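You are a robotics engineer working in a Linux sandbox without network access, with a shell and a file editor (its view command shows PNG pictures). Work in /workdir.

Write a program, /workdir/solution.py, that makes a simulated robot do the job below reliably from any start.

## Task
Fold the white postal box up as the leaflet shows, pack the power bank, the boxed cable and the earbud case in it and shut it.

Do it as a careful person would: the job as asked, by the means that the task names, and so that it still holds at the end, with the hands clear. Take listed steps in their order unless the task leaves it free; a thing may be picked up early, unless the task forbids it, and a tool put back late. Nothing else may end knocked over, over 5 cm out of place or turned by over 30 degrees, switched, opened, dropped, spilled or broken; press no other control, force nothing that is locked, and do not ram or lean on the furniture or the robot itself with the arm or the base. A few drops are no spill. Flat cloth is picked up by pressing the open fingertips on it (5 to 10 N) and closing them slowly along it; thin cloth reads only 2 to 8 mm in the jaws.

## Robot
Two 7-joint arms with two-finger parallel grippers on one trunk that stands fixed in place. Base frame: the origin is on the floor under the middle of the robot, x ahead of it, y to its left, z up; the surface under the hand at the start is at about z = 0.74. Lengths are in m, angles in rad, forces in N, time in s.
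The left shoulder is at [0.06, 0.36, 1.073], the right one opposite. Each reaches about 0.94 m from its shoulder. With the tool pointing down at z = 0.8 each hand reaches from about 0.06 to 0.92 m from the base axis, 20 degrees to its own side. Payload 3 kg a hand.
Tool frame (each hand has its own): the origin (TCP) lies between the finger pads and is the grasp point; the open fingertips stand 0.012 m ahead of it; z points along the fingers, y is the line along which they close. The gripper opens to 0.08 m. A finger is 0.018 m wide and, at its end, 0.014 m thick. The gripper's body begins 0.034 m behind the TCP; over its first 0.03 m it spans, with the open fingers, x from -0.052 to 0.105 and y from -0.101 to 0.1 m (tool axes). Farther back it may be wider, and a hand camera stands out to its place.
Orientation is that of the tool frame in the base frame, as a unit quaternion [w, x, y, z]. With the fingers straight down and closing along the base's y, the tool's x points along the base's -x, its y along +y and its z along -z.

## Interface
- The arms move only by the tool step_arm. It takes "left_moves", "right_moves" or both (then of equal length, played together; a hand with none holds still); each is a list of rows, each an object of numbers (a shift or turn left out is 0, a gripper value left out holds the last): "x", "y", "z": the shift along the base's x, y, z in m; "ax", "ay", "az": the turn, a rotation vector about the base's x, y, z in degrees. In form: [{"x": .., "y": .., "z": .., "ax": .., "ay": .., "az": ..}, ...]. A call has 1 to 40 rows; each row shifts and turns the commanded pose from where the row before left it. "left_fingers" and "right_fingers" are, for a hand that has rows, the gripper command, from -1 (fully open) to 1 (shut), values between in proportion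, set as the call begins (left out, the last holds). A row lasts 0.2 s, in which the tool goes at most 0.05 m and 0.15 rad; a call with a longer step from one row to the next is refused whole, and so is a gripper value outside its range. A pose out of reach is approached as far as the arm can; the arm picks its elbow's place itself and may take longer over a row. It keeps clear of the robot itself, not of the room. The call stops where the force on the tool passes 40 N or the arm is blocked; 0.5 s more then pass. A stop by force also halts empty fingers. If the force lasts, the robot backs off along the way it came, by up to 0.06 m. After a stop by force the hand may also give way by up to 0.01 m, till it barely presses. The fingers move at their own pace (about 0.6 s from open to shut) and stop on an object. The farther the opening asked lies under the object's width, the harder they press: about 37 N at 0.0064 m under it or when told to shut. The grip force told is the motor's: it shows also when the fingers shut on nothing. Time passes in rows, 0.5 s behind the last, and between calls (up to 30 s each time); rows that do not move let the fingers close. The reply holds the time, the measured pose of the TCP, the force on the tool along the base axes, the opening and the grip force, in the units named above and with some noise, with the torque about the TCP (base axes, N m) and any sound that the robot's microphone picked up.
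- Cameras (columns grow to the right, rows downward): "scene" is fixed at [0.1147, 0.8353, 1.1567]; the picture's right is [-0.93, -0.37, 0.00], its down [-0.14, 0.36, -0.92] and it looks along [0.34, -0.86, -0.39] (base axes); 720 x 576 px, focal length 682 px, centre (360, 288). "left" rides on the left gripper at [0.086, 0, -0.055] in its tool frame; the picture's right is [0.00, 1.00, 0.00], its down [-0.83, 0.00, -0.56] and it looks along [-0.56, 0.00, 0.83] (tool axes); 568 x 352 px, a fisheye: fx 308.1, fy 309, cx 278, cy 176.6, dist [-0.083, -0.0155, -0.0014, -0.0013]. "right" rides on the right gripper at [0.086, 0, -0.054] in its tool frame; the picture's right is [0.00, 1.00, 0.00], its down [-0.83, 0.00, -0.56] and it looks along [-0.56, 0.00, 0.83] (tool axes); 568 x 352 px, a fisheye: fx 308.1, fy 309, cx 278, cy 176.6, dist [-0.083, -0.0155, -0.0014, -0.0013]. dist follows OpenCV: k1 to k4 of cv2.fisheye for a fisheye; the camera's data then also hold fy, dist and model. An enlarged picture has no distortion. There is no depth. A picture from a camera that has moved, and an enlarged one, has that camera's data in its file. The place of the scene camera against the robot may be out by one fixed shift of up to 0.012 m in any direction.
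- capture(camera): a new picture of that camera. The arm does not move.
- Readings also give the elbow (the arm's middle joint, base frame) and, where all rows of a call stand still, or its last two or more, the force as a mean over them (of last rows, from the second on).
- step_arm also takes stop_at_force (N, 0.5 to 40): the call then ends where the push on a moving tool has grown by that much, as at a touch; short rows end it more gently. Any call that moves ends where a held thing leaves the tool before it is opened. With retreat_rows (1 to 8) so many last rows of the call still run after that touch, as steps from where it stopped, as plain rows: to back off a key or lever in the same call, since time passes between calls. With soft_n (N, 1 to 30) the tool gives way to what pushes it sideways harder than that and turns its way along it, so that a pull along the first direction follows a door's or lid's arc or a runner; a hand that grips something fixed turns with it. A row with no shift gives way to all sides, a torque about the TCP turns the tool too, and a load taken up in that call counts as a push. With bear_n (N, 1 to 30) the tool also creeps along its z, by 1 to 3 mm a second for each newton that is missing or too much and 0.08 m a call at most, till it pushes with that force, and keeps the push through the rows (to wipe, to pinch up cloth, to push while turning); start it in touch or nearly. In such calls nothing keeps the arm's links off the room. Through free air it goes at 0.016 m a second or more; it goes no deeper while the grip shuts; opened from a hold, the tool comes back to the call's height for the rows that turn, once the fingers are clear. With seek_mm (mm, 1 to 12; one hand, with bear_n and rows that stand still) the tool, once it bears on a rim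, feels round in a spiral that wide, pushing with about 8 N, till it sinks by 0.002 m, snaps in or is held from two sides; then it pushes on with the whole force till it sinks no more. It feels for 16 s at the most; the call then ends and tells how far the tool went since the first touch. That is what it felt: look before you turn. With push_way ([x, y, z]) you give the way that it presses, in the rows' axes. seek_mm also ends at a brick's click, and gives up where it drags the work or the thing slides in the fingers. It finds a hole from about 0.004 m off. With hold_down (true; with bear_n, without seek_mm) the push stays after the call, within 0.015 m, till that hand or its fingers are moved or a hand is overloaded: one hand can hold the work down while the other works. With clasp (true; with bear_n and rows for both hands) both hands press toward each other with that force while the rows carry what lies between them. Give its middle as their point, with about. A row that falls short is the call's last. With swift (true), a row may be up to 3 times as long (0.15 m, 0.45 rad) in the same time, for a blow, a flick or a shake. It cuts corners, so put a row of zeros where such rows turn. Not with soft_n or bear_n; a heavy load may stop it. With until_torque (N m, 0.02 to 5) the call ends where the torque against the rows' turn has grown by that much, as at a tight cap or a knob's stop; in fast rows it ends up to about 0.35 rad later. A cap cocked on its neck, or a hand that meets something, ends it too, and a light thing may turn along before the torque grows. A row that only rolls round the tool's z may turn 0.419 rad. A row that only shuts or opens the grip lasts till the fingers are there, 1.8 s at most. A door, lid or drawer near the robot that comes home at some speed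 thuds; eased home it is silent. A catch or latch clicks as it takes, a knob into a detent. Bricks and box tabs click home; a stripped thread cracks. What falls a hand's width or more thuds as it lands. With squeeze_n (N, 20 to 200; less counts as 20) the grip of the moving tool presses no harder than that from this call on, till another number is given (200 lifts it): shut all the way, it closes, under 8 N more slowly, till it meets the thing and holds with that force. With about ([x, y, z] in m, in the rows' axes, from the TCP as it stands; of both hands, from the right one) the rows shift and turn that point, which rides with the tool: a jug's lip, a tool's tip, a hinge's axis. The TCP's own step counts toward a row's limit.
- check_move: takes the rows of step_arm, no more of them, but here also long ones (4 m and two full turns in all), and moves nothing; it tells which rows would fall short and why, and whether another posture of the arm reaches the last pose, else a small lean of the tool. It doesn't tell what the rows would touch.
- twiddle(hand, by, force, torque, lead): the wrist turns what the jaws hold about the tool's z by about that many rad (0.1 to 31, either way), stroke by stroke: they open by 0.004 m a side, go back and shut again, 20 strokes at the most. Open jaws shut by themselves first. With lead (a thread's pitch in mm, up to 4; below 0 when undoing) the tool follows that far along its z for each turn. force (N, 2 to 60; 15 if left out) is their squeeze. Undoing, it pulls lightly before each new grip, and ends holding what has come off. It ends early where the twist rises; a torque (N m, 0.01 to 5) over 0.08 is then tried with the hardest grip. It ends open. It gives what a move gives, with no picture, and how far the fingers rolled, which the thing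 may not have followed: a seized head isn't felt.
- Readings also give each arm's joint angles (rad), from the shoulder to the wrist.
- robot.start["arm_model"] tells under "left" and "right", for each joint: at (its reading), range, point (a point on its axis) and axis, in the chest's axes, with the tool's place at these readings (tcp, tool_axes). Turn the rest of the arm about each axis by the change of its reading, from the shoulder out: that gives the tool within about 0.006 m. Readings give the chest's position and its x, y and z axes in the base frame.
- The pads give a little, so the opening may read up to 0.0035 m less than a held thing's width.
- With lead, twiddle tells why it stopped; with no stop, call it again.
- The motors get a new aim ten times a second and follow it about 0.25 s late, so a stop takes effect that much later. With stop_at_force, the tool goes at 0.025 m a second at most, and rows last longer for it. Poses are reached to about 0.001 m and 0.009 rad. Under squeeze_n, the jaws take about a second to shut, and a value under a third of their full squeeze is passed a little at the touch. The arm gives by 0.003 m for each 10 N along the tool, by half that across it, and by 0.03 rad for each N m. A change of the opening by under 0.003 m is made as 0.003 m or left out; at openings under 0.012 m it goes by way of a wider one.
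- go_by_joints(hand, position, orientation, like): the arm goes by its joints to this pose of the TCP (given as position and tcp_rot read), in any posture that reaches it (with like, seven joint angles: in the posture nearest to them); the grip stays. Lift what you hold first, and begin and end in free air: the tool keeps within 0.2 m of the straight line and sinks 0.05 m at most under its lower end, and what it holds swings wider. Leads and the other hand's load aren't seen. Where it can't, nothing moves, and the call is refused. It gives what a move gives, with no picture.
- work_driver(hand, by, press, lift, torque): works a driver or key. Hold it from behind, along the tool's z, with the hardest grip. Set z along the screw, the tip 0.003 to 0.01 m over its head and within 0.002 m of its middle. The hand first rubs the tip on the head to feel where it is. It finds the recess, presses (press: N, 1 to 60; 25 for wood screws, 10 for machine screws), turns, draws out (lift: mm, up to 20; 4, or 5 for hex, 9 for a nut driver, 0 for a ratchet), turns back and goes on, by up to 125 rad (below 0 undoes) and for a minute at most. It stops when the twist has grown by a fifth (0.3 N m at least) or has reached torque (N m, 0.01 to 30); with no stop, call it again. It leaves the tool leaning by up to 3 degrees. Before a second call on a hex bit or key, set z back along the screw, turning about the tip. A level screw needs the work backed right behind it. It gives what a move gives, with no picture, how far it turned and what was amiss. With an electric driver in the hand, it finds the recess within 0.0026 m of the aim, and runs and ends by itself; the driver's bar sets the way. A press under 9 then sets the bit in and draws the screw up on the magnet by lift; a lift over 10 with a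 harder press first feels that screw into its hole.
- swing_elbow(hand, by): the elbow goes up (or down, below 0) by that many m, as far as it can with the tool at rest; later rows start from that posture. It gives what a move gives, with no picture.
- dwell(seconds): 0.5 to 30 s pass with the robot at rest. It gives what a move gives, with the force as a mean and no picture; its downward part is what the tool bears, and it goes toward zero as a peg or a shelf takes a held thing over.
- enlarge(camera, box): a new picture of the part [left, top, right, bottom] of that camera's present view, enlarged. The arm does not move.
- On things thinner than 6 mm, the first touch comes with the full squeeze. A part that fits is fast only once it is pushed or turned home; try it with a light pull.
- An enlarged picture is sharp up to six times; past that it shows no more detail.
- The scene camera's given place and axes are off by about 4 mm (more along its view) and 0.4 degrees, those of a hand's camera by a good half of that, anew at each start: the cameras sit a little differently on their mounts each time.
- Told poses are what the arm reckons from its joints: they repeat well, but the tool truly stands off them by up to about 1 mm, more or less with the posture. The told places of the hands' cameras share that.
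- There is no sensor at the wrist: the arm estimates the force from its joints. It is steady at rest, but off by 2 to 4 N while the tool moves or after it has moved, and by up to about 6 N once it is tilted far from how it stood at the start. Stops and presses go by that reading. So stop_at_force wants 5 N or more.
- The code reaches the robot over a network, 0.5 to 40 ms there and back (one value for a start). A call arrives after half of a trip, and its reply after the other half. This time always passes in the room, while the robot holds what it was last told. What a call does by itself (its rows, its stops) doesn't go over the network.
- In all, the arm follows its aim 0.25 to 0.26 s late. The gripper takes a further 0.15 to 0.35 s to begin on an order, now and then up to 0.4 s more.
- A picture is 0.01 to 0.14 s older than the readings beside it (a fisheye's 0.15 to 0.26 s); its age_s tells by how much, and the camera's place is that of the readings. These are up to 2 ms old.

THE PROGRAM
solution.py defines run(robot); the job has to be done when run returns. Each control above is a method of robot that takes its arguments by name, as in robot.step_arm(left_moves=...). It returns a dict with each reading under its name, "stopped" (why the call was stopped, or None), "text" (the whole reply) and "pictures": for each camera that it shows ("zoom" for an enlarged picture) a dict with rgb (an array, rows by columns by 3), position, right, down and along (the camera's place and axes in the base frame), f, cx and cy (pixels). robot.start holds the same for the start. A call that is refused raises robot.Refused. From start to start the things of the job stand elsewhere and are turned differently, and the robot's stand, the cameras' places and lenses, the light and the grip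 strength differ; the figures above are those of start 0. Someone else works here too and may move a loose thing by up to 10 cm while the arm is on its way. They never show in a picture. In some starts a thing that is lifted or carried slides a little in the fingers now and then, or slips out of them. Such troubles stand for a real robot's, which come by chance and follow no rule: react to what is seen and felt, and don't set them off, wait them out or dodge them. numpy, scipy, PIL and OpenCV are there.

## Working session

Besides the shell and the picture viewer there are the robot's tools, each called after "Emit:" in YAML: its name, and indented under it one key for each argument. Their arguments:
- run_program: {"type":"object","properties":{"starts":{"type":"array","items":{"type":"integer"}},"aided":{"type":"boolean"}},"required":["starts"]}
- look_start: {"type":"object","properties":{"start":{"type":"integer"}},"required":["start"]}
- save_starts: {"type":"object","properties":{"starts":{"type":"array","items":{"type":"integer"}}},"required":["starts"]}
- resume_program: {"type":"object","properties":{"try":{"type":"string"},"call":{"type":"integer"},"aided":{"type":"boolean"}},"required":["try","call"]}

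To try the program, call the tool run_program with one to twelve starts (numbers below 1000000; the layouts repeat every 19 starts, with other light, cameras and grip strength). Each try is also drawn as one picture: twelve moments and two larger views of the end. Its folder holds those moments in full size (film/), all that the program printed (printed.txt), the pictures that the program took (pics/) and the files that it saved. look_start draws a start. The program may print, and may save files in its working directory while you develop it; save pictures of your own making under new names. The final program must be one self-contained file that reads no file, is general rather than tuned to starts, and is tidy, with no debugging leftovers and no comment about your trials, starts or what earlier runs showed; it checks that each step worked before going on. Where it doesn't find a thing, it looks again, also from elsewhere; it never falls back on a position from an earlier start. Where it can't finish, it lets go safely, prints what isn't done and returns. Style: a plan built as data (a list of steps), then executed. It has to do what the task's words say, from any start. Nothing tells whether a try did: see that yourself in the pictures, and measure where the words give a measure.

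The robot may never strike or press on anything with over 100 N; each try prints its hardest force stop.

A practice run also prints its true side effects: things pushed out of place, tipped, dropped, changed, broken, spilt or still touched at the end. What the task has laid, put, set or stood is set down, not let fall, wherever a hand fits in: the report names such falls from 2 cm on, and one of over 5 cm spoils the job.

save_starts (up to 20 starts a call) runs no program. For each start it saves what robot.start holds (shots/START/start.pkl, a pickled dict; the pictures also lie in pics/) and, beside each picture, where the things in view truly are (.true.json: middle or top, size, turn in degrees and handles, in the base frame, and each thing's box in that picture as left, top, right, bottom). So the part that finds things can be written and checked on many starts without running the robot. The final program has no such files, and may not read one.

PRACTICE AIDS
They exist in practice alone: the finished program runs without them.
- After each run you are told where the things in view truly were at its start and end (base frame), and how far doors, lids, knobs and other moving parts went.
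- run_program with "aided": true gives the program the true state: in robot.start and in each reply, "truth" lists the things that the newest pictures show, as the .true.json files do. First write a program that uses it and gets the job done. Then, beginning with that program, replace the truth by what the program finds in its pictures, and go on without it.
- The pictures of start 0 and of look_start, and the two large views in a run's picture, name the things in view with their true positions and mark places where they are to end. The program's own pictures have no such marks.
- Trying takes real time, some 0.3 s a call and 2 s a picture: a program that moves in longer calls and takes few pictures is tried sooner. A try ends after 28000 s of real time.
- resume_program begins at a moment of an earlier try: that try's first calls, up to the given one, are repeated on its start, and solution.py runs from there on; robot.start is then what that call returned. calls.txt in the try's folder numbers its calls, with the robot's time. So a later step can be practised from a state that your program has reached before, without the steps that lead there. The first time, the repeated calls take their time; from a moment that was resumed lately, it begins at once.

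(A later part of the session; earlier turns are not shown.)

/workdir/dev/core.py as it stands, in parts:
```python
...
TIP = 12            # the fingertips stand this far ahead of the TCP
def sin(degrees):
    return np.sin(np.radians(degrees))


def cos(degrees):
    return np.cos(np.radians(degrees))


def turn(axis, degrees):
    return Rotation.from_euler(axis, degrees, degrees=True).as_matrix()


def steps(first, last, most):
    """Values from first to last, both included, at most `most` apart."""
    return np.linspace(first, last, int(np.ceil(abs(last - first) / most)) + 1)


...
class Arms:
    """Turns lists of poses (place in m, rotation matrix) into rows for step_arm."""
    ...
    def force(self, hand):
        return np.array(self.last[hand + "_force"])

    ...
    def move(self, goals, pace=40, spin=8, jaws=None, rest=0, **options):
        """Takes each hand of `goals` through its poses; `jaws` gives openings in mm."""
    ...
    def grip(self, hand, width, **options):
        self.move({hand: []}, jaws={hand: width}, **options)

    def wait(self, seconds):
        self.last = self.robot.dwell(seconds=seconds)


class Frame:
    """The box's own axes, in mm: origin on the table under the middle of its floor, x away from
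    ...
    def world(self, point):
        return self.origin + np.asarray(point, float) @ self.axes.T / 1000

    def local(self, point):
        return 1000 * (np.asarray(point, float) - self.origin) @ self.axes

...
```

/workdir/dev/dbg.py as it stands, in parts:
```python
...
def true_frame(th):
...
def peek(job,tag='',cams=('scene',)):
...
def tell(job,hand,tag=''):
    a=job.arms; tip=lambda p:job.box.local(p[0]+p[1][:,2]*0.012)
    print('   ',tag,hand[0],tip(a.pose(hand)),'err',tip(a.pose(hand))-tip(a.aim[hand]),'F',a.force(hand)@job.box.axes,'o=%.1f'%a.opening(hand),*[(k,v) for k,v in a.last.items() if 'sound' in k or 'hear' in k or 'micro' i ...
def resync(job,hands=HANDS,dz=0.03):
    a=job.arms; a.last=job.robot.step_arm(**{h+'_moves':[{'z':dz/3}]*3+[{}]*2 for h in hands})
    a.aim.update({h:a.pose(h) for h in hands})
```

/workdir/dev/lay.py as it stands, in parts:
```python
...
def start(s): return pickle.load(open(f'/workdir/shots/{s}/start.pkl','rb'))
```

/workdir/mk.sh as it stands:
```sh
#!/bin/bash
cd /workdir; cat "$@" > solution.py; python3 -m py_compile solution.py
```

View /workdir/runs/022_start5/film.png

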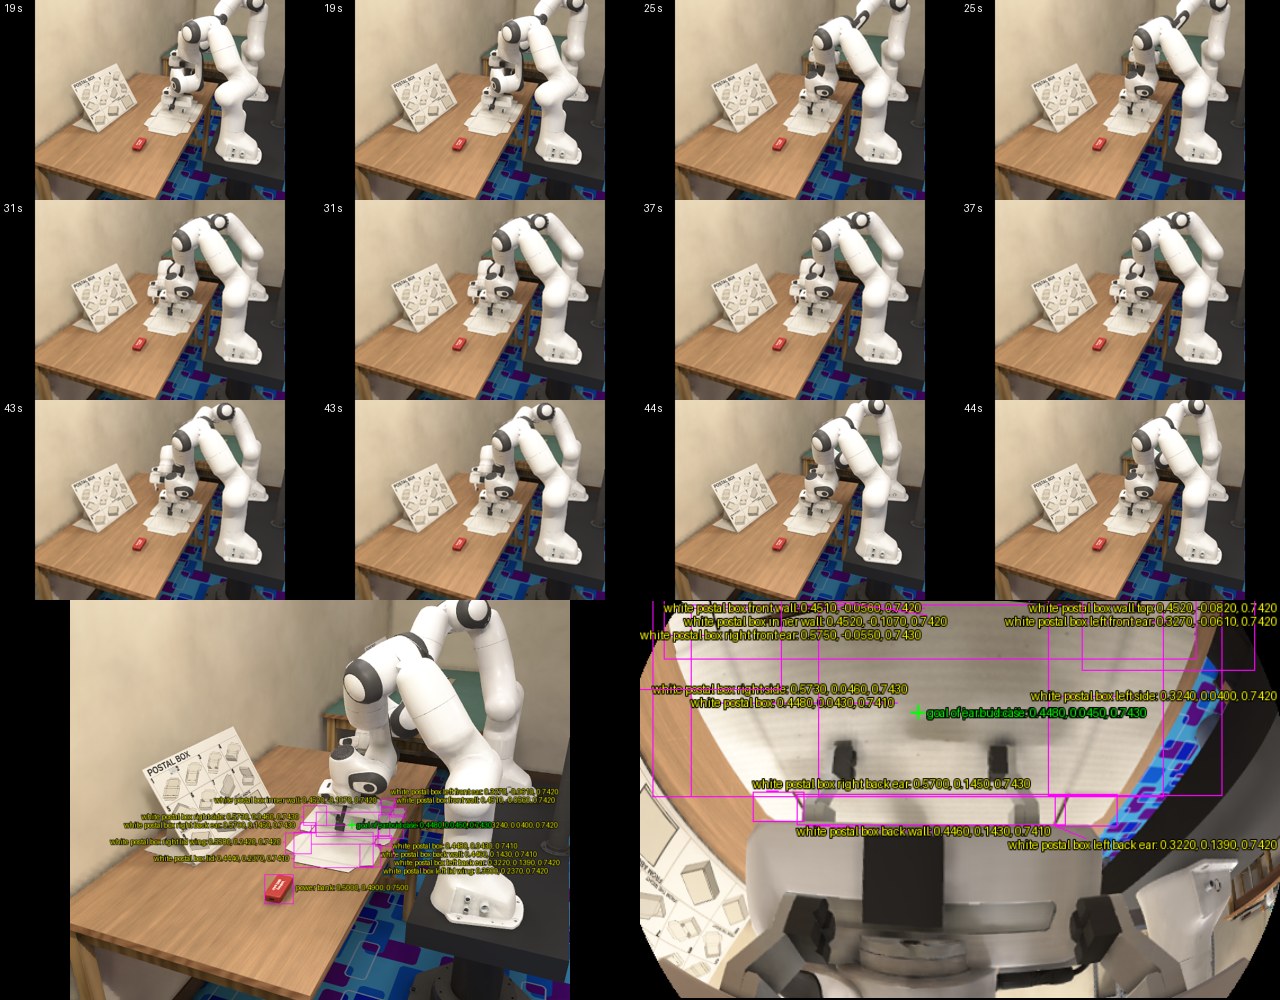

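```bash
cd /workdir && cat > dev/fold.py <<'EOF'

# ---------------------------------------------------------------- the folding moves

HALF = 1.4          # half the card's thickness; the creases lie this high over the table
SAFE = 80           # fingertips travel at this height


class Flap:
    """A flap that lies flat, and how the outer finger's pad meets its edge."""

    def __init__(self, box, hinge, out, length, yaw, aside, width=80, follow=0.0):
        self.box, self.hinge, self.out, self.length = box, np.array(hinge), np.array(out), length
        self.yaw, self.aside, self.width, self.follow = yaw, aside, width, follow

    def pose(self, along, up, angle=0):
        camera = -np.array([cos(self.yaw), sin(self.yaw)])
        lean = self.aside * camera + (2.5 + self.follow * angle) * self.out
        part = self.width / 2 * self.out + 8.5 * np.sign(self.aside) * camera
        return self.box.pose((*(self.hinge + along * self.out), up), self.yaw, lean, part)


class Job:
    def __init__(self, robot):
        self.robot = robot
        self.arms = Arms(robot)
        self.box = None

    def go(self, hand, poses, **options):
        self.arms.move({hand: poses}, **options)

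    def rise(self, hand, height=SAFE, **options):
        place, rot = self.arms.aim[hand]
        place = np.array([*place[:2], max(place[2], self.box.table + (height + TIP) / 1000)])
        self.go(hand, [(place, rot)], **options)

    def aside(self, pose, y):
        """The same pose at travelling height in the lane at y."""
        x, _, z = self.box.local(pose[0])
        return self.box.world((x, y, max(z, SAFE + TIP))), pose[1]

    def leave(self, hand, lane):
        self.rise(hand)
        self.go(hand, [self.aside(self.arms.aim[hand], lane)])

    def hold(self, hand, x, y, yaw, lean=(0, 0), force=28, width=80):
        pose = self.box.pose
        self.go(hand, [pose((x, y, SAFE), yaw, lean), pose((x, y, 14), yaw, lean)], jaws={hand: width})
        self.go(hand, [pose((x, y, 2.8 - 0.22 * force), yaw, lean)], pace=4, rest=1)
        for _ in range(3):
            lack = force - self.arms.force(hand)[2]
            if abs(lack) < 3:
                break
            place, rot = self.arms.aim[hand]
            self.go(hand, [(place - [0, 0, 0.00025 * lack], rot)], pace=3, rest=1)
        tell(self, hand, 'hold')

    def lift_flap(self, hand, flap, push, upto, lane):
        """Pushes the pad against the flap's edge and takes the edge up with it by friction."""
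        length, out = flap.length, self.box.axes @ [*flap.out, 0]
        above = flap.pose(length + 6, SAFE)
        self.go(hand, [self.aside(above, lane), above, flap.pose(length + 6, 9)], jaws={hand: flap.width})
        free = self.arms.force(hand)
        self.go(hand, [flap.pose(length + 5, -1)], pace=3)
        tell(self, hand, 'down')
        reach = length - 0.3 * push
        for _ in range(4):
            self.go(hand, [flap.pose(reach, -1)], pace=2)
            lack = push - (self.arms.force(hand) - free) @ out
            tell(self, hand, 'push %.1f %.1f' % (reach, lack))
            if lack < 2:
                break
            reach -= min(0.42 * lack, 4)
        arc = steps(0, upto, 180 / length)[1:]
        ease = np.clip((arc - 30) / 40, 0, 0.6) * 0.4 * push
        self.go(hand, [flap.pose(reach - length + (length + e) * cos(a), (length + e) * sin(a) - 1, a) for a, e in zip(arc, ease)], pace=4)
        tell(self, hand, 'lift')
        self.go(hand, [flap.pose(length + 8, length * sin(upto), upto)], pace=10)

    def push_flap(self, hand, flap, last, dwell):
        """Pushes a flap that stands a little open on to `last` degrees and lets it come back."""
        radius = flap.length - 8

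        def behind(a):
            if a <= 90:
                return flap.pose((flap.length - 3) * cos(a) + HALF * sin(a), max(2.0, HALF + flap.length * sin(a) - 8 - 6 * cos(a)), a)
            return flap.pose(radius * cos(a) + HALF * sin(a), HALF + radius * sin(a) - HALF * cos(a), a)

        self.go(hand, [flap.pose(flap.length + 8, 20), flap.pose(flap.length + 8, 3)], pace=12)
        self.go(hand, [behind(a) for a in steps(18, last, 7)], pace=7)
        tell(self, hand, 'over')
        if dwell:
            self.arms.wait(dwell)
        self.go(hand, [behind(a) for a in steps(last, max(10, last * 0.5 - 12), 12)[1:]], pace=15)

    def fold_side(self, side):
        hand = self.box.front_hand
        self.lift_flap(hand, Flap(self.box, (101.6 * side, -35), (side, 0), 45, 90, 22), 17, 55, -110)
        peek(self, 'lifted')
        self.push_flap(hand, Flap(self.box, (101.6 * side, -60), (side, 0), 45, 90, 20), 154, 9)
        self.leave(hand, -110)

    def fold_ear(self, side, end, last):
        """end: -1 for a front ear, 1 for a back ear."""
        hand = self.box.front_hand if end < 0 else self.box.lid_hand

        def behind(a, gap=0, z=22):
            off = 17 * abs(cos(a)) + 9 * abs(sin(a)) + HALF + gap
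            inward, outward = 36 * sin(a) - off * cos(a), 36 * cos(a) + off * sin(a)
            return self.box.pose((side * (103 - inward), end * (73.1 + outward), z), -90 * end, (0, 10 * end))

        self.go(hand, [behind(0, 16, SAFE), behind(0, 16)], jaws={hand: 0})
        self.go(hand, [behind(a) for a in steps(0, last, 10)], pace=9)
        self.arms.wait(4)
        self.go(hand, [behind(a) for a in steps(last, 60, 15)[1:]], pace=15)
        self.leave(hand, 110 * end)

    def raise_front(self):
        hand = self.box.front_hand
        flap = Flap(self.box, (0, -76.6), (0, -1), 95.4, 0, 0, follow=0.4)
        self.lift_flap(hand, flap, 14, 50, -160)
        peek(self, 'front lifted')

    def roll_front(self):
        hand, pose, width = self.box.front_hand, self.box.pose, 48

        def leading(y, z, lean):
            return pose((0, y, z), 0, (0, -lean), (0, width / 2 + 7))

        def behind(a):
            return leading(-76.6 - 92 * cos(a) - 8.4, HALF + 95 * sin(a) - 11, np.interp(a, (12, 70), (5, 35)))

        def over(a):
            off = HALF + 7 * abs(sin(a - 55))
            return leading(-76.6 + 41 * sin(a) - off * cos(a), 46.4 + 41 * cos(a) + off * sin(a), 35)

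        self.go(hand, [leading(-192, SAFE, 5)], jaws={hand: width})
        self.go(hand, [leading(-192, 11, 5)], pace=20)
        self.go(hand, [behind(a) for a in steps(12, 90, 5)], pace=9)
        tell(self, hand, 'upright'); peek(self, 'upright')
        for a0 in (0, 45):
            self.go(hand, [over(a) for a in steps(a0, a0 + 45, 9)], pace=6)
            tell(self, hand, 'over'); peek(self, 'over', ('zoom',))
        self.leave(self.box.lid_hand, 140)
        for a in (15, 30, 45, 60, 75, 90):
            y, z = -69.7 + 33 * cos(a) + HALF * sin(a), 46.4 - 33 * sin(a) + HALF * cos(a)
            lean = max(0, 35 - a * 35 / 60)
            width = (y + 78.5) / cos(lean)
            self.go(hand, [pose((0, y, z), 0, (0, -lean), (0, width / 2))], pace=4, spin=3, jaws={hand: max(width, 12.5)})
            tell(self, hand, 'roll %d' % a); peek(self, 'roll')
        self.arms.grip(hand, 0, squeeze_n=25, rest=5)
        tell(self, hand, 'pinch'); peek(self, 'pinch', ('zoom',))
        self.arms.grip(hand, 40, rest=3)
        peek(self, 'open', ('zoom',))
EOF
cat > dev/e6.py <<'EOF'

def run(robot):
    j=Job(robot); j.box=true_frame({t['name']:t for t in robot.start['truth']}); b=j.box
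    print(b.x,b.y,b.yaw)
    j.arms.move({b.front_hand:[b.pose((0,-150,200),90)],b.lid_hand:[b.pose((0,100,200),-90)]})
    j.hold(b.lid_hand,0,43,-90,(0,4))
    for s in (1,-1):
        j.fold_side(s); peek(j,'side')
    for s in (1,-1):
        j.fold_ear(s,-1,150); peek(j,'ear')
    j.go(b.front_hand,[b.pose((0,-170,SAFE),90),b.pose((0,-170,SAFE),0)])
    j.raise_front()
    j.roll_front()
EOF
./mk.sh dev/core.py dev/dbg.py dev/fold.py dev/e6.py
```

```text
(no output)
```

Emit:
run_program:
  starts: [5]
  aided: true

```text
start 5: the program ran to its end; ended at 144 s after 83 calls; force stops 0; side effects: none; picture: runs/023_start5/film.png
truly, at the start (base frame, m): white postal box middle [0.451, 0.046, 0.741], turned 2.0 degrees; power bank middle [0.5, 0.49, 0.75], turned 94.0 degrees; white postal box inside top [0.451, 0.047, 0.743], turned 2.0 degrees; boxed cable middle [0.575, -0.237, 0.75], turned 54.0 degrees; earbud case middle [0.457, -0.36, 0.75], turned -166.0 degrees; white postal box right lid wing middle [0.558, 0.246, 0.741], turned to 0.0 degrees (shut 90.0, open 0.0); box leaflet middle [0.844, 0.251, 0.873], turned -95.0 degrees; white postal box inner wall middle [0.457, -0.105, 0.741], turned to 0.0 degrees (shut 90.0, open 0.0); white postal box right back ear middle [0.572, 0.149, 0.741], turned to 0.0 degrees (shut 90.0, open 0.0); white postal box wall top middle [0.456, -0.079, 0.741], turned to -0.0 degrees (shut 90.0, open 0.0); white postal box right front ear middle [0.579, -0.052, 0.741], turned to -0.0 degrees (shut 90.0, open 0.0); white postal box front wall middle [0.455, -0.054, 0.741], turned to -0.0 degrees (shut 90.0, open 0.0); white postal box lid middle [0.444, 0.239, 0.741], turned to 0.0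 degrees (shut 90.0, open 0.0); white postal box lid flap middle [0.441, 0.328, 0.741], turned to 0.0 degrees (shut 90.0, open 0.0); white postal box back wall middle [0.448, 0.145, 0.741], turned to -0.0 degrees (shut 90.0, open 0.0); white postal box right side middle [0.575, 0.05, 0.741], turned to 0.0 degrees (shut 90.0, open 0.0)
truly, at the end (base frame, m): white postal box middle [0.454, 0.045, 0.742], turned 2.0 degrees; power bank middle [0.5, 0.49, 0.75], turned 94.0 degrees; white postal box inside top [0.454, 0.047, 0.743], turned 2.0 degrees; boxed cable middle [0.575, -0.237, 0.75], turned 54.0 degrees; earbud case middle [0.457, -0.36, 0.75], turned -166.0 degrees; white postal box front wall middle [0.458, -0.054, 0.743], turned to 2.5 degrees (shut 90.0, open 0.0); white postal box wall top middle [0.459, -0.08, 0.744], turned to -1.5 degrees (shut 90.0, open 0.0); white postal box left front ear middle [0.379, -0.033, 0.769], turned to 85.5 degrees (shut 90.0, open 0.0); white postal box right front ear middle [0.534, -0.029, 0.768], turned to 81.0 degrees (shut 90.0, open 0.0); white postal box inner wall middle [0.46, -0.105, 0.744], turned to -1.1 degrees (shut 90.0, open 0.0); white postal box back wall middle [0.45, 0.145, 0.742], turned to 0.0 degrees (shut 90.0, open 0.0); white postal box lid middle [0.446, 0.239, 0.742], turned to -0.0 degrees (shut 90.0, open 0.0); white postal box left side middle [0.348, 0.041, 0.764], turned to 78.4 degrees (shut 90.0, open 0.0); white postal box right side middle [0.559, 0.049, 0.764], turned to 81.0 degrees (shut 90.0, open 0.0); white postal box left back ear middle [0.344, 0.14, 0.763], turned to -0.5 degrees (shut 90.0, open 0.0); white postal box right back ear middle [0.558, 0.148, 0.763], turned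 to -5.5 degrees (shut 90.0, open 0.0)
truly, parts that move: white postal box right lid wing turns from 90 (shut) to 0 (open) degrees: 0 at the start, 0 to 0 on the way, 0 at the end; white postal box inner wall turns from 90 (shut) to 0 (open) degrees: 0 at the start, -1.1 to 0 on the way, -1.1 at the end; white postal box right back ear turns from 90 (shut) to 0 (open) degrees: 0 at the start, -17.8 to 0 on the way, -5.5 at the end; white postal box wall top turns from 90 (shut) to 0 (open) degrees: -0 at the start, -1.5 to 0.4 on the way, -1.5 at the end; white postal box right front ear turns from 90 (shut) to 0 (open) degrees: -0 at the start, -17.8 to 141.5 on the way, 81 at the end; white postal box front wall turns from 90 (shut) to 0 (open) degrees: -0 at the start, -0 to 2.5 on the way, 2.5 at the end; white postal box lid turns from 90 (shut) to 0 (open) degrees: 0 at the start, 0 to 0 on the way, -0 at the end; white postal box lid flap turns from 90 (shut) to 0 (open) degrees: 0 at the start, 0 to 0 on the way, 0 at the end
2. ] err [-0.3 -4.5  1.3] F [-1.2 -9.5  4.2] o=79.9
    push 89.1 0.6 r [  -0.3 -132.1    1.9] err [-0.3 -6.4  1.2] F [ -0.3 -13.9   5.3] o=79.9
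    lift r [ -0.  -97.2  90.5] err [-0.  -0.8  1. ] F [ 1.7 -0.2 -2.2] o=79.9
  ## front lifted t=119 (array([3.9, 0.3, 1. ]), 2.0, 0) iwall=-1 wtop=-2 fwall=2 lside=78 rside=81 rbear=-6 lfear=86 rfear=81
    upright r [   0.4 -111.2   68.6] err [ 0.4 -0.9  1. ] F [ 0.8 -1.  -0.4] o=47.9
  ## upright t=126 (array([ 3.9, -0.7,  1. ]), 2.0, 0) wtop=-2 fwall=2 iwall=-1 lfear=86 rfear=81 lside=78 rside=81 rbear=-6
    over r [  0.2 -75.3  60.8] err [ 0.2 -0.5  1.3] F [ 0.7  0.2 -0.1] o=47.9
  ## over t=128 (array([ 3.9, -0.7,  1. ]), 2.0, 0) fwall=2 wtop=-2 lfear=86 rfear=81 iwall=-1 lside=78 rside=81 rbear=-6
    over r [ -0.6 -61.4  35.2] err [-0.6 -0.4  1.1] F [ 1.4  0.5 -1.2] o=47.9
  ## over t=130 (array([ 3.9, -0.7,  1. ]), 2.0, 0) fwall=2 wtop=-2 lfear=86 rfear=81 iwall=-1 lside=78 rside=81 rbear=-6
    roll 15 r [  0.9 -59.3  30.5] err [ 0.9 -1.3  1.4] F [-1.1  0.1 -0.3] o=45.0
  ## roll t=134 (array([ 2.9, -0.7,  2. ]), 2.0, 0) fwall=2 wtop=-2 lfear=86 rfear=81 iwall=-1 lside=78 rside=81 rbear=-6
    roll 30 r [  0.7 -60.3  26.8] err [ 0.7 -0.8  1.7] F [ 1.1  0.5 -2.4] o=40.0
  ## roll t=135 (array([ 2.9, -0.7,  2. ]), 2.0, 0) fwall=2 wtop=-2 lfear=86 rfear=81 iwall=-1 lside=78 rside=81 rbear=-6
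    roll 45 r [  0.9 -62.3  23. ] err [ 0.9 -0.4  1.5] F [-1.1  1.5 -0.5] o=33.8
  ## roll t=136 (array([ 2.9, -0.7,  2. ]), 2.0, 0) fwall=2 wtop=-2 lfear=86 rfear=81 iwall=-1 lside=78 rside=81 rbear=-6
    roll 60 r [  0.8 -66.3  19.7] err [ 0.8 -1.1  1.2] F [ 2.1 -2.  -2. ] o=25.9
  ## roll t=137 (array([ 2.9, -0.7,  2. ]), 2.0, 0) fwall=2 wtop=-2 lfear=86 rfear=81 iwall=-1 lside=78 rside=81 rbear=-6
    roll 75 r [  0.7 -69.8  16.3] err [ 0.7 -0.7  1.4] F [-1.3  1.7 -1. ] o=19.1
  ## roll t=138 (array([ 2.9, -0.7,  2. ]), 2.0, 0) fwall=2 wtop=-2 lfear=86 rfear=81 iwall=-1 lside=78 rside=81 rbear=-6
    roll 90 r [  0.2 -73.7  15.1] err [ 0.2 -0.3  1.7] F [-0.7  0.2 -1.7] o=11.9
  ## roll t=139 (array([ 2.9, -0.7,  2. ]), 2.0, 0) fwall=2 wtop=-2 lfear=86 rfear=81 iwall=-1 lside=78 rside=81 rbear=-6
    pinch r [  0.5 -73.9  15.2] err [ 0.5 -0.5  1.8] F [ 0.7  0.3 -1.3] o=0.0
  ## pinch t=142 (array([ 2.9, -0.7,  2. ]), 2.0, 0) fwall=2 wtop=-2 lfear=86 rfear=81 iwall=-1 lside=78 rside=81 rbear=-6
  ## open t=144 (array([ 2.9, -0.7,  2. ]), 2.0, 0) fwall=2 wtop=-2 lfear=86 rfear=81 iwall=-1 lside=78 rside=81 rbear=-6
```

```bash
cd /workdir && head -n 26 runs/023_start5/printed.txt | cut -c1-170; sed -n 42,56p runs/023_start5/calls.txt | tr '\n' ';'
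```

```text
0.451077624807255 0.045550736176194484 2.0141324223966377
    hold l [-0.2 43.   3.5] err [-0.2  0.   9.8] F [-7.3  4.3 27.4] o=79.9
    down r [112.8 -28.1   5.8] err [ 1.1 -0.9  1.9] F [0.2 0.4 3.5] o=79.9
    push 39.9 5.9 r [106.6 -28.8   5.2] err [ 5.  -1.7  1.3] F [10.   2.5  0.1] o=79.9
    push 37.4 2.6 r [106.1 -29.9   6.3] err [ 6.9 -2.8  2.4] F [13.3 -0.9  1.3] o=79.9
    push 36.4 0.7 r [105.6 -30.3   6.4] err [ 7.4 -3.2  2.5] F [15.2 -0.5 -0.5] o=79.9
    lift r [ 81.8 -28.   44.8] err [ 0.5 -0.8  0.7] F [ 1.4  0.8 -3.1] o=79.9
  ## lifted t=20 (array([-0.1, -1.5,  1. ]), 1.0, 0) rside=13
    over r [ 34.  -52.6  30.4] err [ 4.9 -0.5  6.9] F [ 3.9  2.  10.4] o=79.9
  ## side t=40 (array([ 0.9, -1.6,  1. ]), 1.0, 0) rfear=-6 rside=84 rbear=-6
    down r [-111.1  -28.3    5.7] err [ 0.7 -1.2  1.7] F [-0.7  0.1  3.1] o=79.9
    push 39.9 8.7 r [-105.5  -28.     5.3] err [-3.8 -0.9  1.3] F [-8.2 -3.1  6.3] o=79.9
    push 36.3 5.5 r [-103.5  -28.5    5.3] err [-5.4 -1.3  1.3] F [-11.4  -3.4   6.1] o=79.9
    push 34.0 1.3 r [-102.5  -28.4    5.2] err [-6.8 -1.3  1.2] F [-15.5  -3.9   6.5] o=79.9
    lift r [-78.6 -28.1  44.4] err [ 0.3 -1.   0.3] F [ 1.4 -0.3 -1.8] o=79.9
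  ## lifted t=53 (array([5.9, 0.2, 1. ]), 3.0, 0) lside=14 rside=84 rbear=-6 rfear=-6
    over r [-30.8 -52.8  28.1] err [-1.6 -0.8  4.6] F [-4.6  0.3  9.3] o=79.9
  ## side t=73 (array([ 5.9, -0.8,  1. ]), 3.0, 0) lside=83 rside=84 rbear=-6 rfear=-6
  ## ear t=88 (array([ 2.9, -1.7,  1. ]), 2.0, 0) rfear=81 lside=83 rside=81 rbear=-6
  ## ear t=102 (array([ 3.9, -1.7,  1. ]), 2.0, 0) lfear=86 lside=78 rside=81 rbear=-6 rfear=81
    down r [   0.3 -137.2    2.6] err [ 0.3 -0.2  1.9] F [-0.4 -1.   2.3] o=79.9
    push 91.2 5.0 r [  -0.3 -132.3    2. ] err [-0.3 -4.5  1.3] F [-1.2 -9.5  4.2] o=79.9
    push 89.1 0.6 r [  -0.3 -132.1    1.9] err [-0.3 -6.4  1.2] F [ -0.3 -13.9   5.3] o=79.9
    lift r [ -0.  -97.2  90.5] err [-0.  -0.8  1. ] F [ 1.7 -0.2 -2.2] o=79.9
  ## front lifted t=119 (array([3.9, 0.3, 1. ]), 2.0, 0) iwall=-1 wtop=-2 fwall=2 lside=78 rside=81 rbear=-6 lfear=86 rfear=81
    upright r [   0.4 -111.2   68.6] err [ 0.4 -0.9  1. ] F [ 0.8 -1.  -0.4] o=47.9
42 88.0 s capture;43 90.1 s step_arm;44 94.5 s step_arm;45 99.0 s dwell;46 100.8 s step_arm;47 101.7 s step_arm;48 102.4 s step_arm;49 102.5 s capture;50 106.0 s step_arm;51 107.5 s step_arm;52 108.9 s step_arm;53 110.4 s step_arm;54 111.4 s step_arm;55 117.3 s step_arm;56 118.9 s step_arm;
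```

```bash
cd /workdir && cat > dev/e8.py <<'EOF'

def run(robot):
    j=Job(robot); j.box=Frame(0.4549,0.0445,2.0); b=j.box; a=j.arms
    L,W=b.lid_hand,b.front_hand
    resync(j,[W],0.01)
    for aside,N,pace,follow in ((0,14,3,0),(0,8,3,0),(0,14,12,0),(15,14,3,0),(15,8,3,0),(15,14,12,0),(0,14,3,0.4)):
        f=Flap(b,(0,-76.6),(0,-1),95.4,0,aside,follow=follow); length=95.4; out=b.axes@[0,-1,0]
        j.go(W,[f.pose(104,40),f.pose(101,9)],jaws={W:80}); free=a.force(W)
        j.go(W,[f.pose(100,-1)],pace=3); reach=length-0.4*N
        for _ in range(4):
            j.go(W,[f.pose(reach,-1)],pace=2); lack=N-(a.force(W)-free)@out
            if lack<2: break
            reach-=min(0.42*lack,4)
        tell(j,W,'== aside %d N %d pace %d reach %.1f'%(aside,N,pace,reach))
        for a0,a1 in ((0,9),(9,20)):
            j.go(W,[f.pose(reach-length+length*cos(x),length*sin(x)-1,x) for x in steps(a0,a1,pace/1.7)[1:]],pace=pace+1)
            tell(j,W,'up'); peek(j)
        j.go(W,[f.pose(108,32,20)],pace=10)
EOF
./mk.sh dev/core.py dev/dbg.py dev/fold.py dev/e8.py
```

```text
(no output)
```

Emit:
resume_program:
  try: "023_start5"
  call: 50
  aided: true

```text
start 5: the program ran to its end; ended at 174 s after 65 calls; force stops 0; side effects: post box is still touched; picture: runs/024_start5/film.png
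truly, at the start (base frame, m): white postal box middle [0.451, 0.046, 0.741], turned 2.0 degrees; power bank middle [0.5, 0.49, 0.75], turned 94.0 degrees; white postal box inside top [0.451, 0.047, 0.743], turned 2.0 degrees; boxed cable middle [0.575, -0.237, 0.75], turned 54.0 degrees; earbud case middle [0.457, -0.36, 0.75], turned -166.0 degrees; white postal box right lid wing middle [0.558, 0.246, 0.741], turned to 0.0 degrees (shut 90.0, open 0.0); box leaflet middle [0.844, 0.251, 0.873], turned -95.0 degrees; white postal box inner wall middle [0.457, -0.105, 0.741], turned to 0.0 degrees (shut 90.0, open 0.0); white postal box right back ear middle [0.572, 0.149, 0.741], turned to 0.0 degrees (shut 90.0, open 0.0); white postal box wall top middle [0.456, -0.079, 0.741], turned to -0.0 degrees (shut 90.0, open 0.0); white postal box right front ear middle [0.579, -0.052, 0.741], turned to -0.0 degrees (shut 90.0, open 0.0); white postal box front wall middle [0.455, -0.054, 0.741], turned to -0.0 degrees (shut 90.0, open 0.0); white postal box lid middle [0.444, 0.239, 0.741], turned to 0.0 degrees (shut 90.0, open 0.0); white postal box lid flap middle [0.441, 0.328, 0.741], turned to 0.0 degrees (shut 90.0, open 0.0); white postal box back wall middle [0.448, 0.145, 0.741], turned to -0.0 degrees (shut 90.0, open 0.0); white postal box right side middle [0.575, 0.05, 0.741], turned to 0.0 degrees (shut 90.0, open 0.0)
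truly, at the end (base frame, m): white postal box middle [0.455, 0.046, 0.741], turned 2.0 degrees; power bank middle [0.5, 0.49, 0.75], turned 94.0 degrees; white postal box inside top [0.455, 0.048, 0.743], turned 2.0 degrees; boxed cable middle [0.575, -0.237, 0.75], turned 54.0 degrees; white postal box inner wall middle [0.461, -0.104, 0.742], turned to -0.0 degrees (shut 90.0, open 0.0); white postal box wall top middle [0.46, -0.079, 0.742], turned to -0.2 degrees (shut 90.0, open 0.0); white postal box back wall middle [0.451, 0.145, 0.742], turned to 0.0 degrees (shut 90.0, open 0.0); white postal box front wall middle [0.459, -0.053, 0.742], turned to 0.2 degrees (shut 90.0, open 0.0); white postal box right front ear middle [0.535, -0.028, 0.768], turned to 81.0 degrees (shut 90.0, open 0.0); white postal box left front ear middle [0.38, -0.032, 0.769], turned to 85.4 degrees (shut 90.0, open 0.0); white postal box left side middle [0.349, 0.042, 0.764], turned to 78.4 degrees (shut 90.0, open 0.0); white postal box right side middle [0.56, 0.05, 0.764], turned to 80.9 degrees (shut 90.0, open 0.0); white postal box left back ear middle [0.344, 0.14, 0.763], turned to -0.5 degrees (shut 90.0, open 0.0); white postal box right back ear middle [0.558, 0.149, 0.763], turned to -5.5 degrees (shut 90.0, open 0.0); white postal box lid middle [0.447, 0.239, 0.742], turned to -0.0 degrees (shut 90.0, open 0.0); white postal box left lid wing middle [0.333, 0.238, 0.742], turned to 0.0 degrees (shut 90.0, open 0.0)
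truly, parts that move: white postal box right lid wing turns from 90 (shut) to 0 (open) degrees: 0 at the start, 0 to 0 on the way, 0 at the end; white postal box inner wall turns from 90 (shut) to 0 (open) degrees: 0 at the start, 0 to 11.4 on the way, -0 at the end; white postal box right back ear turns from 90 (shut) to 0 (open) degrees: 0 at the start, -17.8 to 0 on the way, -5.5 at the end; white postal box wall top turns from 90 (shut) to 0 (open) degrees: -0 at the start, -0.2 to 12.3 on the way, -0.2 at the end; white postal box right front ear turns from 90 (shut) to 0 (open) degrees: -0 at the start, -17.8 to 141.5 on the way, 81 at the end; white postal box front wall turns from 90 (shut) to 0 (open) degrees: -0 at the start, -0 to 10.4 on the way, 0.2 at the end; white postal box lid turns from 90 (shut) to 0 (open) degrees: 0 at the start, 0 to 0 on the way, -0 at the end; white postal box lid flap turns from 90 (shut) to 0 (open) degrees: 0 at the start, 0 to 0 on the way, 0 at the end
e 0 N 14 pace 12 reach 87.5 r [   0.8 -130.     1.9] err [ 0.8 -5.9  1.2] F [ -1.6 -14.7   4.8] o=79.9
    up r [   0.4 -128.7   14.6] err [ 0.4 -5.7 -1.1] F [ -1.3 -14.4  -1.1] o=79.9
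  ##  t=133 (array([0.2, 1.5, 1. ]), 2.0, 0) wtop=4 iwall=4 fwall=4 rfear=81 lfear=86 lside=78 rside=81 rbear=-6
    up r [   0.6 -123.4   32.7] err [ 0.6 -5.  -0.7] F [  0.  -10.6   0.2] o=79.9
  ##  t=134 (array([0.2, 1.5, 1. ]), 2.0, 0) iwall=10 wtop=11 fwall=9 rfear=81 lfear=86 lside=78 rside=81 rbear=-6
    == aside 15 N 14 pace 3 reach 86.6 r [   8.2 -129.8    4.3] err [ 0.5 -6.5  1.4] F [ -0.3 -13.3   4.3] o=79.9
    up r [   8.1 -128.3   16.9] err [ 0.3 -6.2 -0.9] F [ -0.1 -13.4   0.3] o=79.9
  ##  t=142 (array([0.2, 1.5, 1. ]), 2.0, 0) wtop=4 iwall=4 fwall=4 rfear=81 lfear=86 lside=78 rside=81 rbear=-6
    up r [   8.3 -122.7   35.3] err [ 0.5 -5.2 -0.2] F [ -0.8 -12.2   1.1] o=79.9
  ##  t=144 (array([0.2, 1.5, 1. ]), 2.0, 0) iwall=10 wtop=11 fwall=9 rfear=81 lfear=86 lside=78 rside=81 rbear=-6
    == aside 15 N 8 pace 3 reach 88.9 r [   7.9 -129.8    4.1] err [ 0.2 -4.3  1.2] F [-4.1 -8.2  4.5] o=79.9
    up r [   8.1 -128.4   17. ] err [ 0.3 -4.  -0.8] F [-1.5 -8.9 -2.6] o=79.9
  ##  t=153 (array([0.2, 1.5, 1. ]), 2.0, 0) wtop=3 iwall=3 fwall=5 rfear=81 lfear=86 lside=78 rside=81 rbear=-6
    up r [   8.1 -123.5   35. ] err [ 0.4 -3.7 -0.5] F [-1.  -8.3 -1.7] o=79.9
  ##  t=155 (array([0.2, 1.5, 1. ]), 2.0, 0) iwall=8 wtop=10 fwall=10 rfear=81 lfear=86 lside=78 rside=81 rbear=-6
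    == aside 15 N 14 pace 12 reach 86.0 r [   8.8 -129.4    4.3] err [ 1.1 -6.8  1.4] F [ -0.9 -14.5   3.5] o=79.9
    up r [   8.6 -128.1   17.4] err [ 0.8 -6.7 -0.4] F [ -0.9 -13.1  -0.9] o=79.9
  ##  t=162 (array([0.2, 1.5, 1. ]), 2.0, 0) wtop=4 iwall=4 fwall=4 rfear=81 lfear=85 lside=78 rside=81 rbear=-6
    up r [   8.5 -122.3   35.5] err [ 0.7 -5.4 -0. ] F [-0.6 -9.8 -0.3] o=79.9
  ##  t=163 (array([0.2, 1.5, 1. ]), 2.0, 0) iwall=11 wtop=12 fwall=8 rfear=81 lfear=85 lside=78 rside=81 rbear=-6
    == aside 0 N 14 pace 3 reach 88.1 r [   0.7 -129.7    2. ] err [ 0.7 -4.9  1.3] F [ -0.1 -11.4   3.1] o=79.9
    up r [   0.7 -128.5   18.1] err [ 0.7 -4.7 -0. ] F [ 2.2 -9.5 -0.4] o=79.9
  ##  t=171 (array([0.2, 1.5, 1. ]), 2.0, 0) wtop=4 iwall=3 fwall=5 rfear=81 lfear=85 lside=78 rside=81 rbear=-6
    up r [   0.5 -123.4   39. ] err [ 0.5 -3.7  0.1] F [ 1.1 -9.1  1.4] o=79.9
  ##  t=173 (array([0.2, 1.5, 1. ]), 2.0, 0) iwall=9 wtop=10 fwall=10 rfear=81 lfear=85 lside=78 rside=81 rbear=-6
```

```bash
cd /workdir && python3 - <<'EOF'
s=open('dev/fold.py').read()
def rep(a,b,new):
    global s
    i=s.index(a); k=s.index(b,i) if b else len(s)
    s=s[:i]+new+s[k:]
rep('class Flap:','class Job:','''def chain(lengths, angles):
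    """The end of a row of panels folded by `angles`: how far out, how high, and its slope."""
    slopes = np.cumsum(angles)
    return np.dot(lengths, cos(slopes)), np.dot(lengths, sin(slopes)), slopes[-1]


class Flap:
    """A flap's place, and how the outer finger's pad meets its edge."""

    def __init__(self, box, hinge, out, yaw, aside, width=80):
        self.box, self.hinge, self.out = box, np.array(hinge), np.array(out)
        self.yaw, self.aside, self.width = yaw, aside, width

    def pose(self, along, up, tilt=2.5):
        camera = -np.array([cos(self.yaw), sin(self.yaw)])
        part = self.width / 2 * self.out + 8.5 * np.sign(self.aside) * camera
        return self.box.pose((*(self.hinge + along * self.out), up), self.yaw, self.aside * camera + tilt * self.out, part)


''')
rep('    def hold(','    def fold_ear(','''    def hold(self, hand, x, y, yaw, lean=(0, 0), force=28, width=80):
        pose = self.box.pose
        self.go(hand, [pose((x, y, SAFE), yaw, lean), pose((x, y, 14), yaw, lean)], jaws={hand: width})
        free = self.arms.force(hand)
        self.go(hand, [pose((x, y, 2.8 - 0.22 * force), yaw, lean)], pace=4, rest=1)
        for _ in range(3):
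            lack = [0, 0, force] - (self.arms.force(hand) - free * [1, 1, 0])
            if np.abs(lack).max() < 3:
                break
            place, rot = self.arms.aim[hand]
            self.go(hand, [(place - lack * [0.0003, 0.0003, 0.00025], rot)], pace=3, rest=1)
        self.anchor = hand, self.arms.pose(hand), self.box
        tell(self, hand, 'hold')

    def follow_holder(self):
        hand, (place, rot), box = self.anchor
        now, turned = self.arms.pose(hand)
        spin = Rotation.from_matrix(turned @ rot.T).as_rotvec(degrees=True)[2]
        origin = now + TIP / 1000 * turned[:, 2] + turn("z", spin) @ (box.origin - place - TIP / 1000 * rot[:, 2])
        self.box = Frame(*origin[:2], box.yaw + spin, box.table)

    def lift_flap(self, hand, flap, edges, push, lane):
        """Pushes the pad against the flap's edge and takes the edge up with it by friction."""
        length, out = edges[0][0], self.box.axes @ [*flap.out, 0]
        above = flap.pose(length + 6, SAFE)
        self.go(hand, [self.aside(above, lane), above, flap.pose(length + 6, 9)], jaws={hand: flap.width})
        free = self.arms.force(hand)
        self.go(hand, [flap.pose(length + 5, -1)], pace=3)
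        inset, held = 0.3 * push, 0
        for along, up, slope in edges:
            for _ in range(2 if up else 4):
                self.go(hand, [flap.pose(along - inset * cos(slope), up - 1 - inset * sin(slope))], pace=4 if up else 2)
                felt = (self.arms.force(hand) - free) @ (out * cos(slope) + [0, 0, sin(slope)])
                tell(self, hand, 'slope %.0f inset %.1f felt %.1f' % (slope, inset, felt))
                if felt > push - 2 or (up and felt < 4):
                    break
                inset += min(0.5 * (push - felt), 4)
            if felt < 4:
                break
            held = slope
        peek(self, 'up')
        self.go(hand, [flap.pose(length + 8, up)], pace=10)
        self.follow_holder()
        return held

    def push_flap(self, hand, flap, length, last, dwell):
        """Pushes a flap that stands a little open on to `last` degrees and lets it come back."""
        radius = length - 8

        def behind(a):
            if a <= 90:
                return flap.pose((length - 3) * cos(a) + HALF * sin(a), max(2.0, HALF + length * sin(a) - 8 - 6 * cos(a)))
            return flap.pose(radius * cos(a) + HALF * sin(a), HALF + radius * sin(a) - HALF * cos(a))

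        self.go(hand, [flap.pose(length + 8, 20), flap.pose(length + 8, 3)], pace=12)
        self.go(hand, [behind(a) for a in steps(18, last, 7)], pace=7)
        tell(self, hand, 'over')
        if dwell:
            self.arms.wait(dwell)
        self.go(hand, [behind(a) for a in steps(last, max(10, last * 0.5 - 12), 12)[1:]], pace=15)
        self.follow_holder()

    def fold_side(self, side):
        hand = self.box.front_hand
        self.lift_flap(hand, Flap(self.box, (101.6 * side, -35), (side, 0), 90, 22), [chain([45], [a]) for a in range(0, 51, 10)], 17, -110)
        peek(self, 'lifted')
        self.push_flap(hand, Flap(self.box, (101.6 * side, -60), (side, 0), 90, 20), 45, 154, 9)
        self.leave(hand, -110)

''')
rep('    def raise_front(','        self.leave(self.box.lid_hand, 140)','''    def raise_front(self):
        hand, panels = self.box.front_hand, (45, 6.9, 43.5)
        edges = [chain(panels, (0.9 * min(a, 10), a, a)) for a in range(0, 29, 4)]
        self.lift_flap(hand, Flap(self.box, (0, -76.6), (0, -1), 0, 0), edges, 19, -160)
        peek(self, 'front lifted')
        flap = Flap(self.box, (0, -76.6), (0, -1), 0, 0, 45)
        path = []
        for a in steps(0, 60, 4):
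            along, up, _ = chain(panels, (a, 6 + min(a, 12), 6 + min(a, 12)))
            path.append(flap.pose(along - 3, max(4.5, up - 9), min(15 + 0.5 * a, 35)))
        self.go(hand, [flap.pose(106, 20, 15), flap.pose(106, 4.5, 15)], pace=12, jaws={hand: 45})
        self.go(hand, path, pace=7)
        tell(self, hand, 'front up'); peek(self, 'front up')
        self.go(hand, [flap.pose(70, 70, 30), flap.pose(100, 55, 20)], pace=15)
        self.rise(hand)
        self.follow_holder()
        peek(self, 'front rests')

    def roll_front(self):
        hand, pose, width = self.box.front_hand, self.box.pose, 48

        def behind(*angles, gap=0, lift=0):
            along, up, slope = chain((45, 6.9, 34), angles)
            lean = np.interp(slope, (40, 90), (20, 35))
            off = HALF + 7 * abs(sin(slope + lean))
            return pose((0, -76.6 - along - off * sin(slope) - gap, HALF + up - off * cos(slope) + lift), 0, (0, -lean), (0, width / 2 + 7))

        self.go(hand, [behind(20, 6, 6, gap=24, lift=40), behind(20, 6, 6, gap=24)], pace=20, jaws={hand: width})
        self.go(hand, [behind(20, 6, 6)] + [behind(a, 16, 16) for a in steps(25, 90, 5)], pace=9)
        tell(self, hand, 'upright'); peek(self, 'upright')
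        for a0 in (16, 47):
            self.go(hand, [behind(90, a, 16) for a in steps(a0, a0 + 31, 8)], pace=6)
            tell(self, hand, 'over'); peek(self, 'over', ('zoom',))
''')
open('dev/fold.py','w').write(s)
EOF
cat > dev/e8.py <<'EOF'

def run(robot):
    j=Job(robot); j.box=Frame(0.4549,0.0445,2.0); b=j.box; a=j.arms
    L,W=b.lid_hand,b.front_hand
    resync(j,[W],0.01); j.anchor=L,a.pose(L),b
    j.raise_front(); j.roll_front()
EOF
./mk.sh dev/core.py dev/dbg.py dev/fold.py dev/e8.py
```

```text
(no output)
```

Emit:
resume_program:
  try: "023_start5"
  call: 50
  aided: true

```text
start 5: the program crashed; ended at 153 s after 46 calls; force stops 0; side effects: post box front is still touched; post box inner is still touched; picture: runs/025_start5/film.png
truly, at the start (base frame, m): white postal box middle [0.451, 0.046, 0.741], turned 2.0 degrees; power bank middle [0.5, 0.49, 0.75], turned 94.0 degrees; white postal box inside top [0.451, 0.047, 0.743], turned 2.0 degrees; boxed cable middle [0.575, -0.237, 0.75], turned 54.0 degrees; earbud case middle [0.457, -0.36, 0.75], turned -166.0 degrees; white postal box right lid wing middle [0.558, 0.246, 0.741], turned to 0.0 degrees (shut 90.0, open 0.0); box leaflet middle [0.844, 0.251, 0.873], turned -95.0 degrees; white postal box inner wall middle [0.457, -0.105, 0.741], turned to 0.0 degrees (shut 90.0, open 0.0); white postal box right back ear middle [0.572, 0.149, 0.741], turned to 0.0 degrees (shut 90.0, open 0.0); white postal box wall top middle [0.456, -0.079, 0.741], turned to -0.0 degrees (shut 90.0, open 0.0); white postal box right front ear middle [0.579, -0.052, 0.741], turned to -0.0 degrees (shut 90.0, open 0.0); white postal box front wall middle [0.455, -0.054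, 0.741], turned to -0.0 degrees (shut 90.0, open 0.0); white postal box lid middle [0.444, 0.239, 0.741], turned to 0.0 degrees (shut 90.0, open 0.0); white postal box lid flap middle [0.441, 0.328, 0.741], turned to 0.0 degrees (shut 90.0, open 0.0); white postal box back wall middle [0.448, 0.145, 0.741], turned to -0.0 degrees (shut 90.0, open 0.0); white postal box right side middle [0.575, 0.05, 0.741], turned to 0.0 degrees (shut 90.0, open 0.0)
truly, at the end (base frame, m): white postal box middle [0.456, 0.046, 0.742], turned 2.0 degrees; power bank middle [0.5, 0.49, 0.75], turned 94.0 degrees; white postal box inside top [0.456, 0.048, 0.743], turned 2.0 degrees; boxed cable middle [0.575, -0.237, 0.75], turned 54.0 degrees; earbud case middle [0.457, -0.36, 0.75], turned -166.0 degrees; white postal box inner wall middle [0.459, -0.021, 0.77], turned to 120.1 degrees (shut 90.0, open 0.0); white postal box front wall middle [0.459, -0.03, 0.765], turned to 90.3 degrees (shut 90.0, open 0.0); white postal box wall top middle [0.459, -0.027, 0.789], turned to 51.0 degrees (shut 90.0, open 0.0); white postal box left front ear middle [0.385, -0.03, 0.766], turned to 89.8 degrees (shut 90.0, open 0.0); white postal box right front ear middle [0.533, -0.024, 0.766], turned to 89.8 degrees (shut 90.0, open 0.0); white postal box back wall middle [0.453, 0.145, 0.742], turned to 0.2 degrees (shut 90.0, open 0.0); white postal box lid middle [0.449, 0.239, 0.742], turned to 0.0 degrees (shut 90.0, open 0.0); white postal box left back ear middle [0.35, 0.141, 0.764], turned to -0.5 degrees (shut 90.0, open 0.0); white postal box left side middle [0.354, 0.042, 0.765], turned to 87.4 degrees (shut 90.0, open 0.0); white postal box right side middle [0.559, 0.05,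 0.765], turned to 87.4 degrees (shut 90.0, open 0.0); white postal box right back ear middle [0.558, 0.148, 0.764], turned to -5.5 degrees (shut 90.0, open 0.0)
truly, parts that move: white postal box right lid wing turns from 90 (shut) to 0 (open) degrees: 0 at the start, 0 to 0 on the way, 0 at the end; white postal box inner wall turns from 90 (shut) to 0 (open) degrees: 0 at the start, 0 to 120.1 on the way, 120.1 at the end; white postal box right back ear turns from 90 (shut) to 0 (open) degrees: 0 at the start, -5.5 to 0 on the way, -5.5 at the end; white postal box wall top turns from 90 (shut) to 0 (open) degrees: -0 at the start, -0 to 51 on the way, 51 at the end; white postal box right front ear turns from 90 (shut) to 0 (open) degrees: -0 at the start, -0 to 103.6 on the way, 89.8 at the end; white postal box front wall turns from 90 (shut) to 0 (open) degrees: -0 at the start, -0.1 to 92.5 on the way, 90.3 at the end; white postal box lid turns from 90 (shut) to 0 (open) degrees: 0 at the start, 0 to 0 on the way, 0 at the end; white postal box lid flap turns from 90 (shut) to 0 (open) degrees: 0 at the start, 0 to 0 on the way, 0 at the end
ay([-0.1, -0.4,  1. ]), 2.0, 0) iwall=31 wtop=13 fwall=85 rfear=88 lfear=88 lside=78 rside=80 rbear=-6
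    over r [  0.1 -67.3  52.7] err [0.1 0.4 1.8] F [1.6 1.  5.2] o=48.2
  ## over t=141 (array([-0.1, -0.4,  1. ]), 2.0, 0) wtop=20 iwall=44 fwall=91 rfear=94 lfear=94 lside=78 rside=80 rbear=-6
    over r [ -0.  -62.2  39.1] err [-0.  -1.3  5.7] F [-2.  -4.6 16.1] o=48.6
  ## over t=143 (array([-0.1, -0.4,  1. ]), 2.0, 0) wtop=24 iwall=65 fwall=92 rfear=104 lfear=101 lside=79 rside=80 rbear=-6
    roll 15 r [  1.6 -59.6  39.2] err [ 1.6 -1.6 10.1] F [-4.5 -8.8 21.3] o=45.7
  ## roll t=146 (array([1.1, 2.6, 1. ]), 2.0, 0) wtop=24 iwall=72 fwall=92 rfear=102 lfear=102 rside=81 lside=80 rbear=-6
    roll 30 r [  2.2 -58.5  40.2] err [ 2.2  1.  15.1] F [-6.1 -7.7 33.3] o=40.3
  ## roll t=147 (array([1.1, 3.6, 1. ]), 3.0, 0) wtop=22 iwall=80 fwall=92 rfear=101 lfear=100 rside=82 lside=82 rbear=-6
    roll 45 r [  0.9 -59.2  25.5] err [0.9 2.8 4. ] F [ 0.1  3.  10. ] o=33.5
  ## roll t=149 (array([1.1, 2.6, 1. ]), 2.0, 0) iwall=106 wtop=27 fwall=91 lfear=92 rfear=92 lside=84 rside=84 rbear=-6
    roll 60 r [  0.7 -62.6  23.5] err [0.7 2.6 5. ] F [-2.2  0.1 11.3] o=28.1
  ## roll t=150 (array([1. , 1.6, 1. ]), 2.0, 0) iwall=112 fwall=89 wtop=32 lfear=90 rfear=90 lside=85 rside=85 rbear=-6
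    roll 75 r [  0.7 -65.5  22.4] err [0.7 3.7 7.5] F [-2.3  3.4 14.5] o=22.0
  ## roll t=151 (array([1. , 1.6, 1. ]), 2.0, 0) iwall=117 fwall=90 wtop=36 lfear=90 rfear=90 lside=86 rside=86 rbear=-6
Traceback (most recent call last):
  File "solution.py", line 333, in run
    j.raise_front(); j.roll_front()
                     ~~~~~~~~~~~~^^
  File "solution.py", line 322, in roll_front
    self.go(hand, [pose((0, y, z), 0, (0, -lean), (0, width / 2))], pace=4, spin=3, jaws={hand: max(width, 12.5)})
    ~~~~~~~^^^^^^^^^^^^^^^^^^^^^^^^^^^^^^^^^^^^^^^^^^^^^^^^^^^^^^^^^^^^^^^^^^^^^^^^^^^^^^^^^^^^^^^^^^^^^^^^^^^^^^^
  File "solution.py", line 184, in go
    self.arms.move({hand: poses}, **options)
    ~~~~~~~~~~~~~~^^^^^^^^^^^^^^^^^^^^^^^^^^
  File "solution.py", line 84, in move
    raise Failed("the arm stopped: %s" % trouble)
<run_path>.Failed: the arm stopped: stopped in row 2 (right hand): the held thing left the tool; the commanded pose is now the measured one
```

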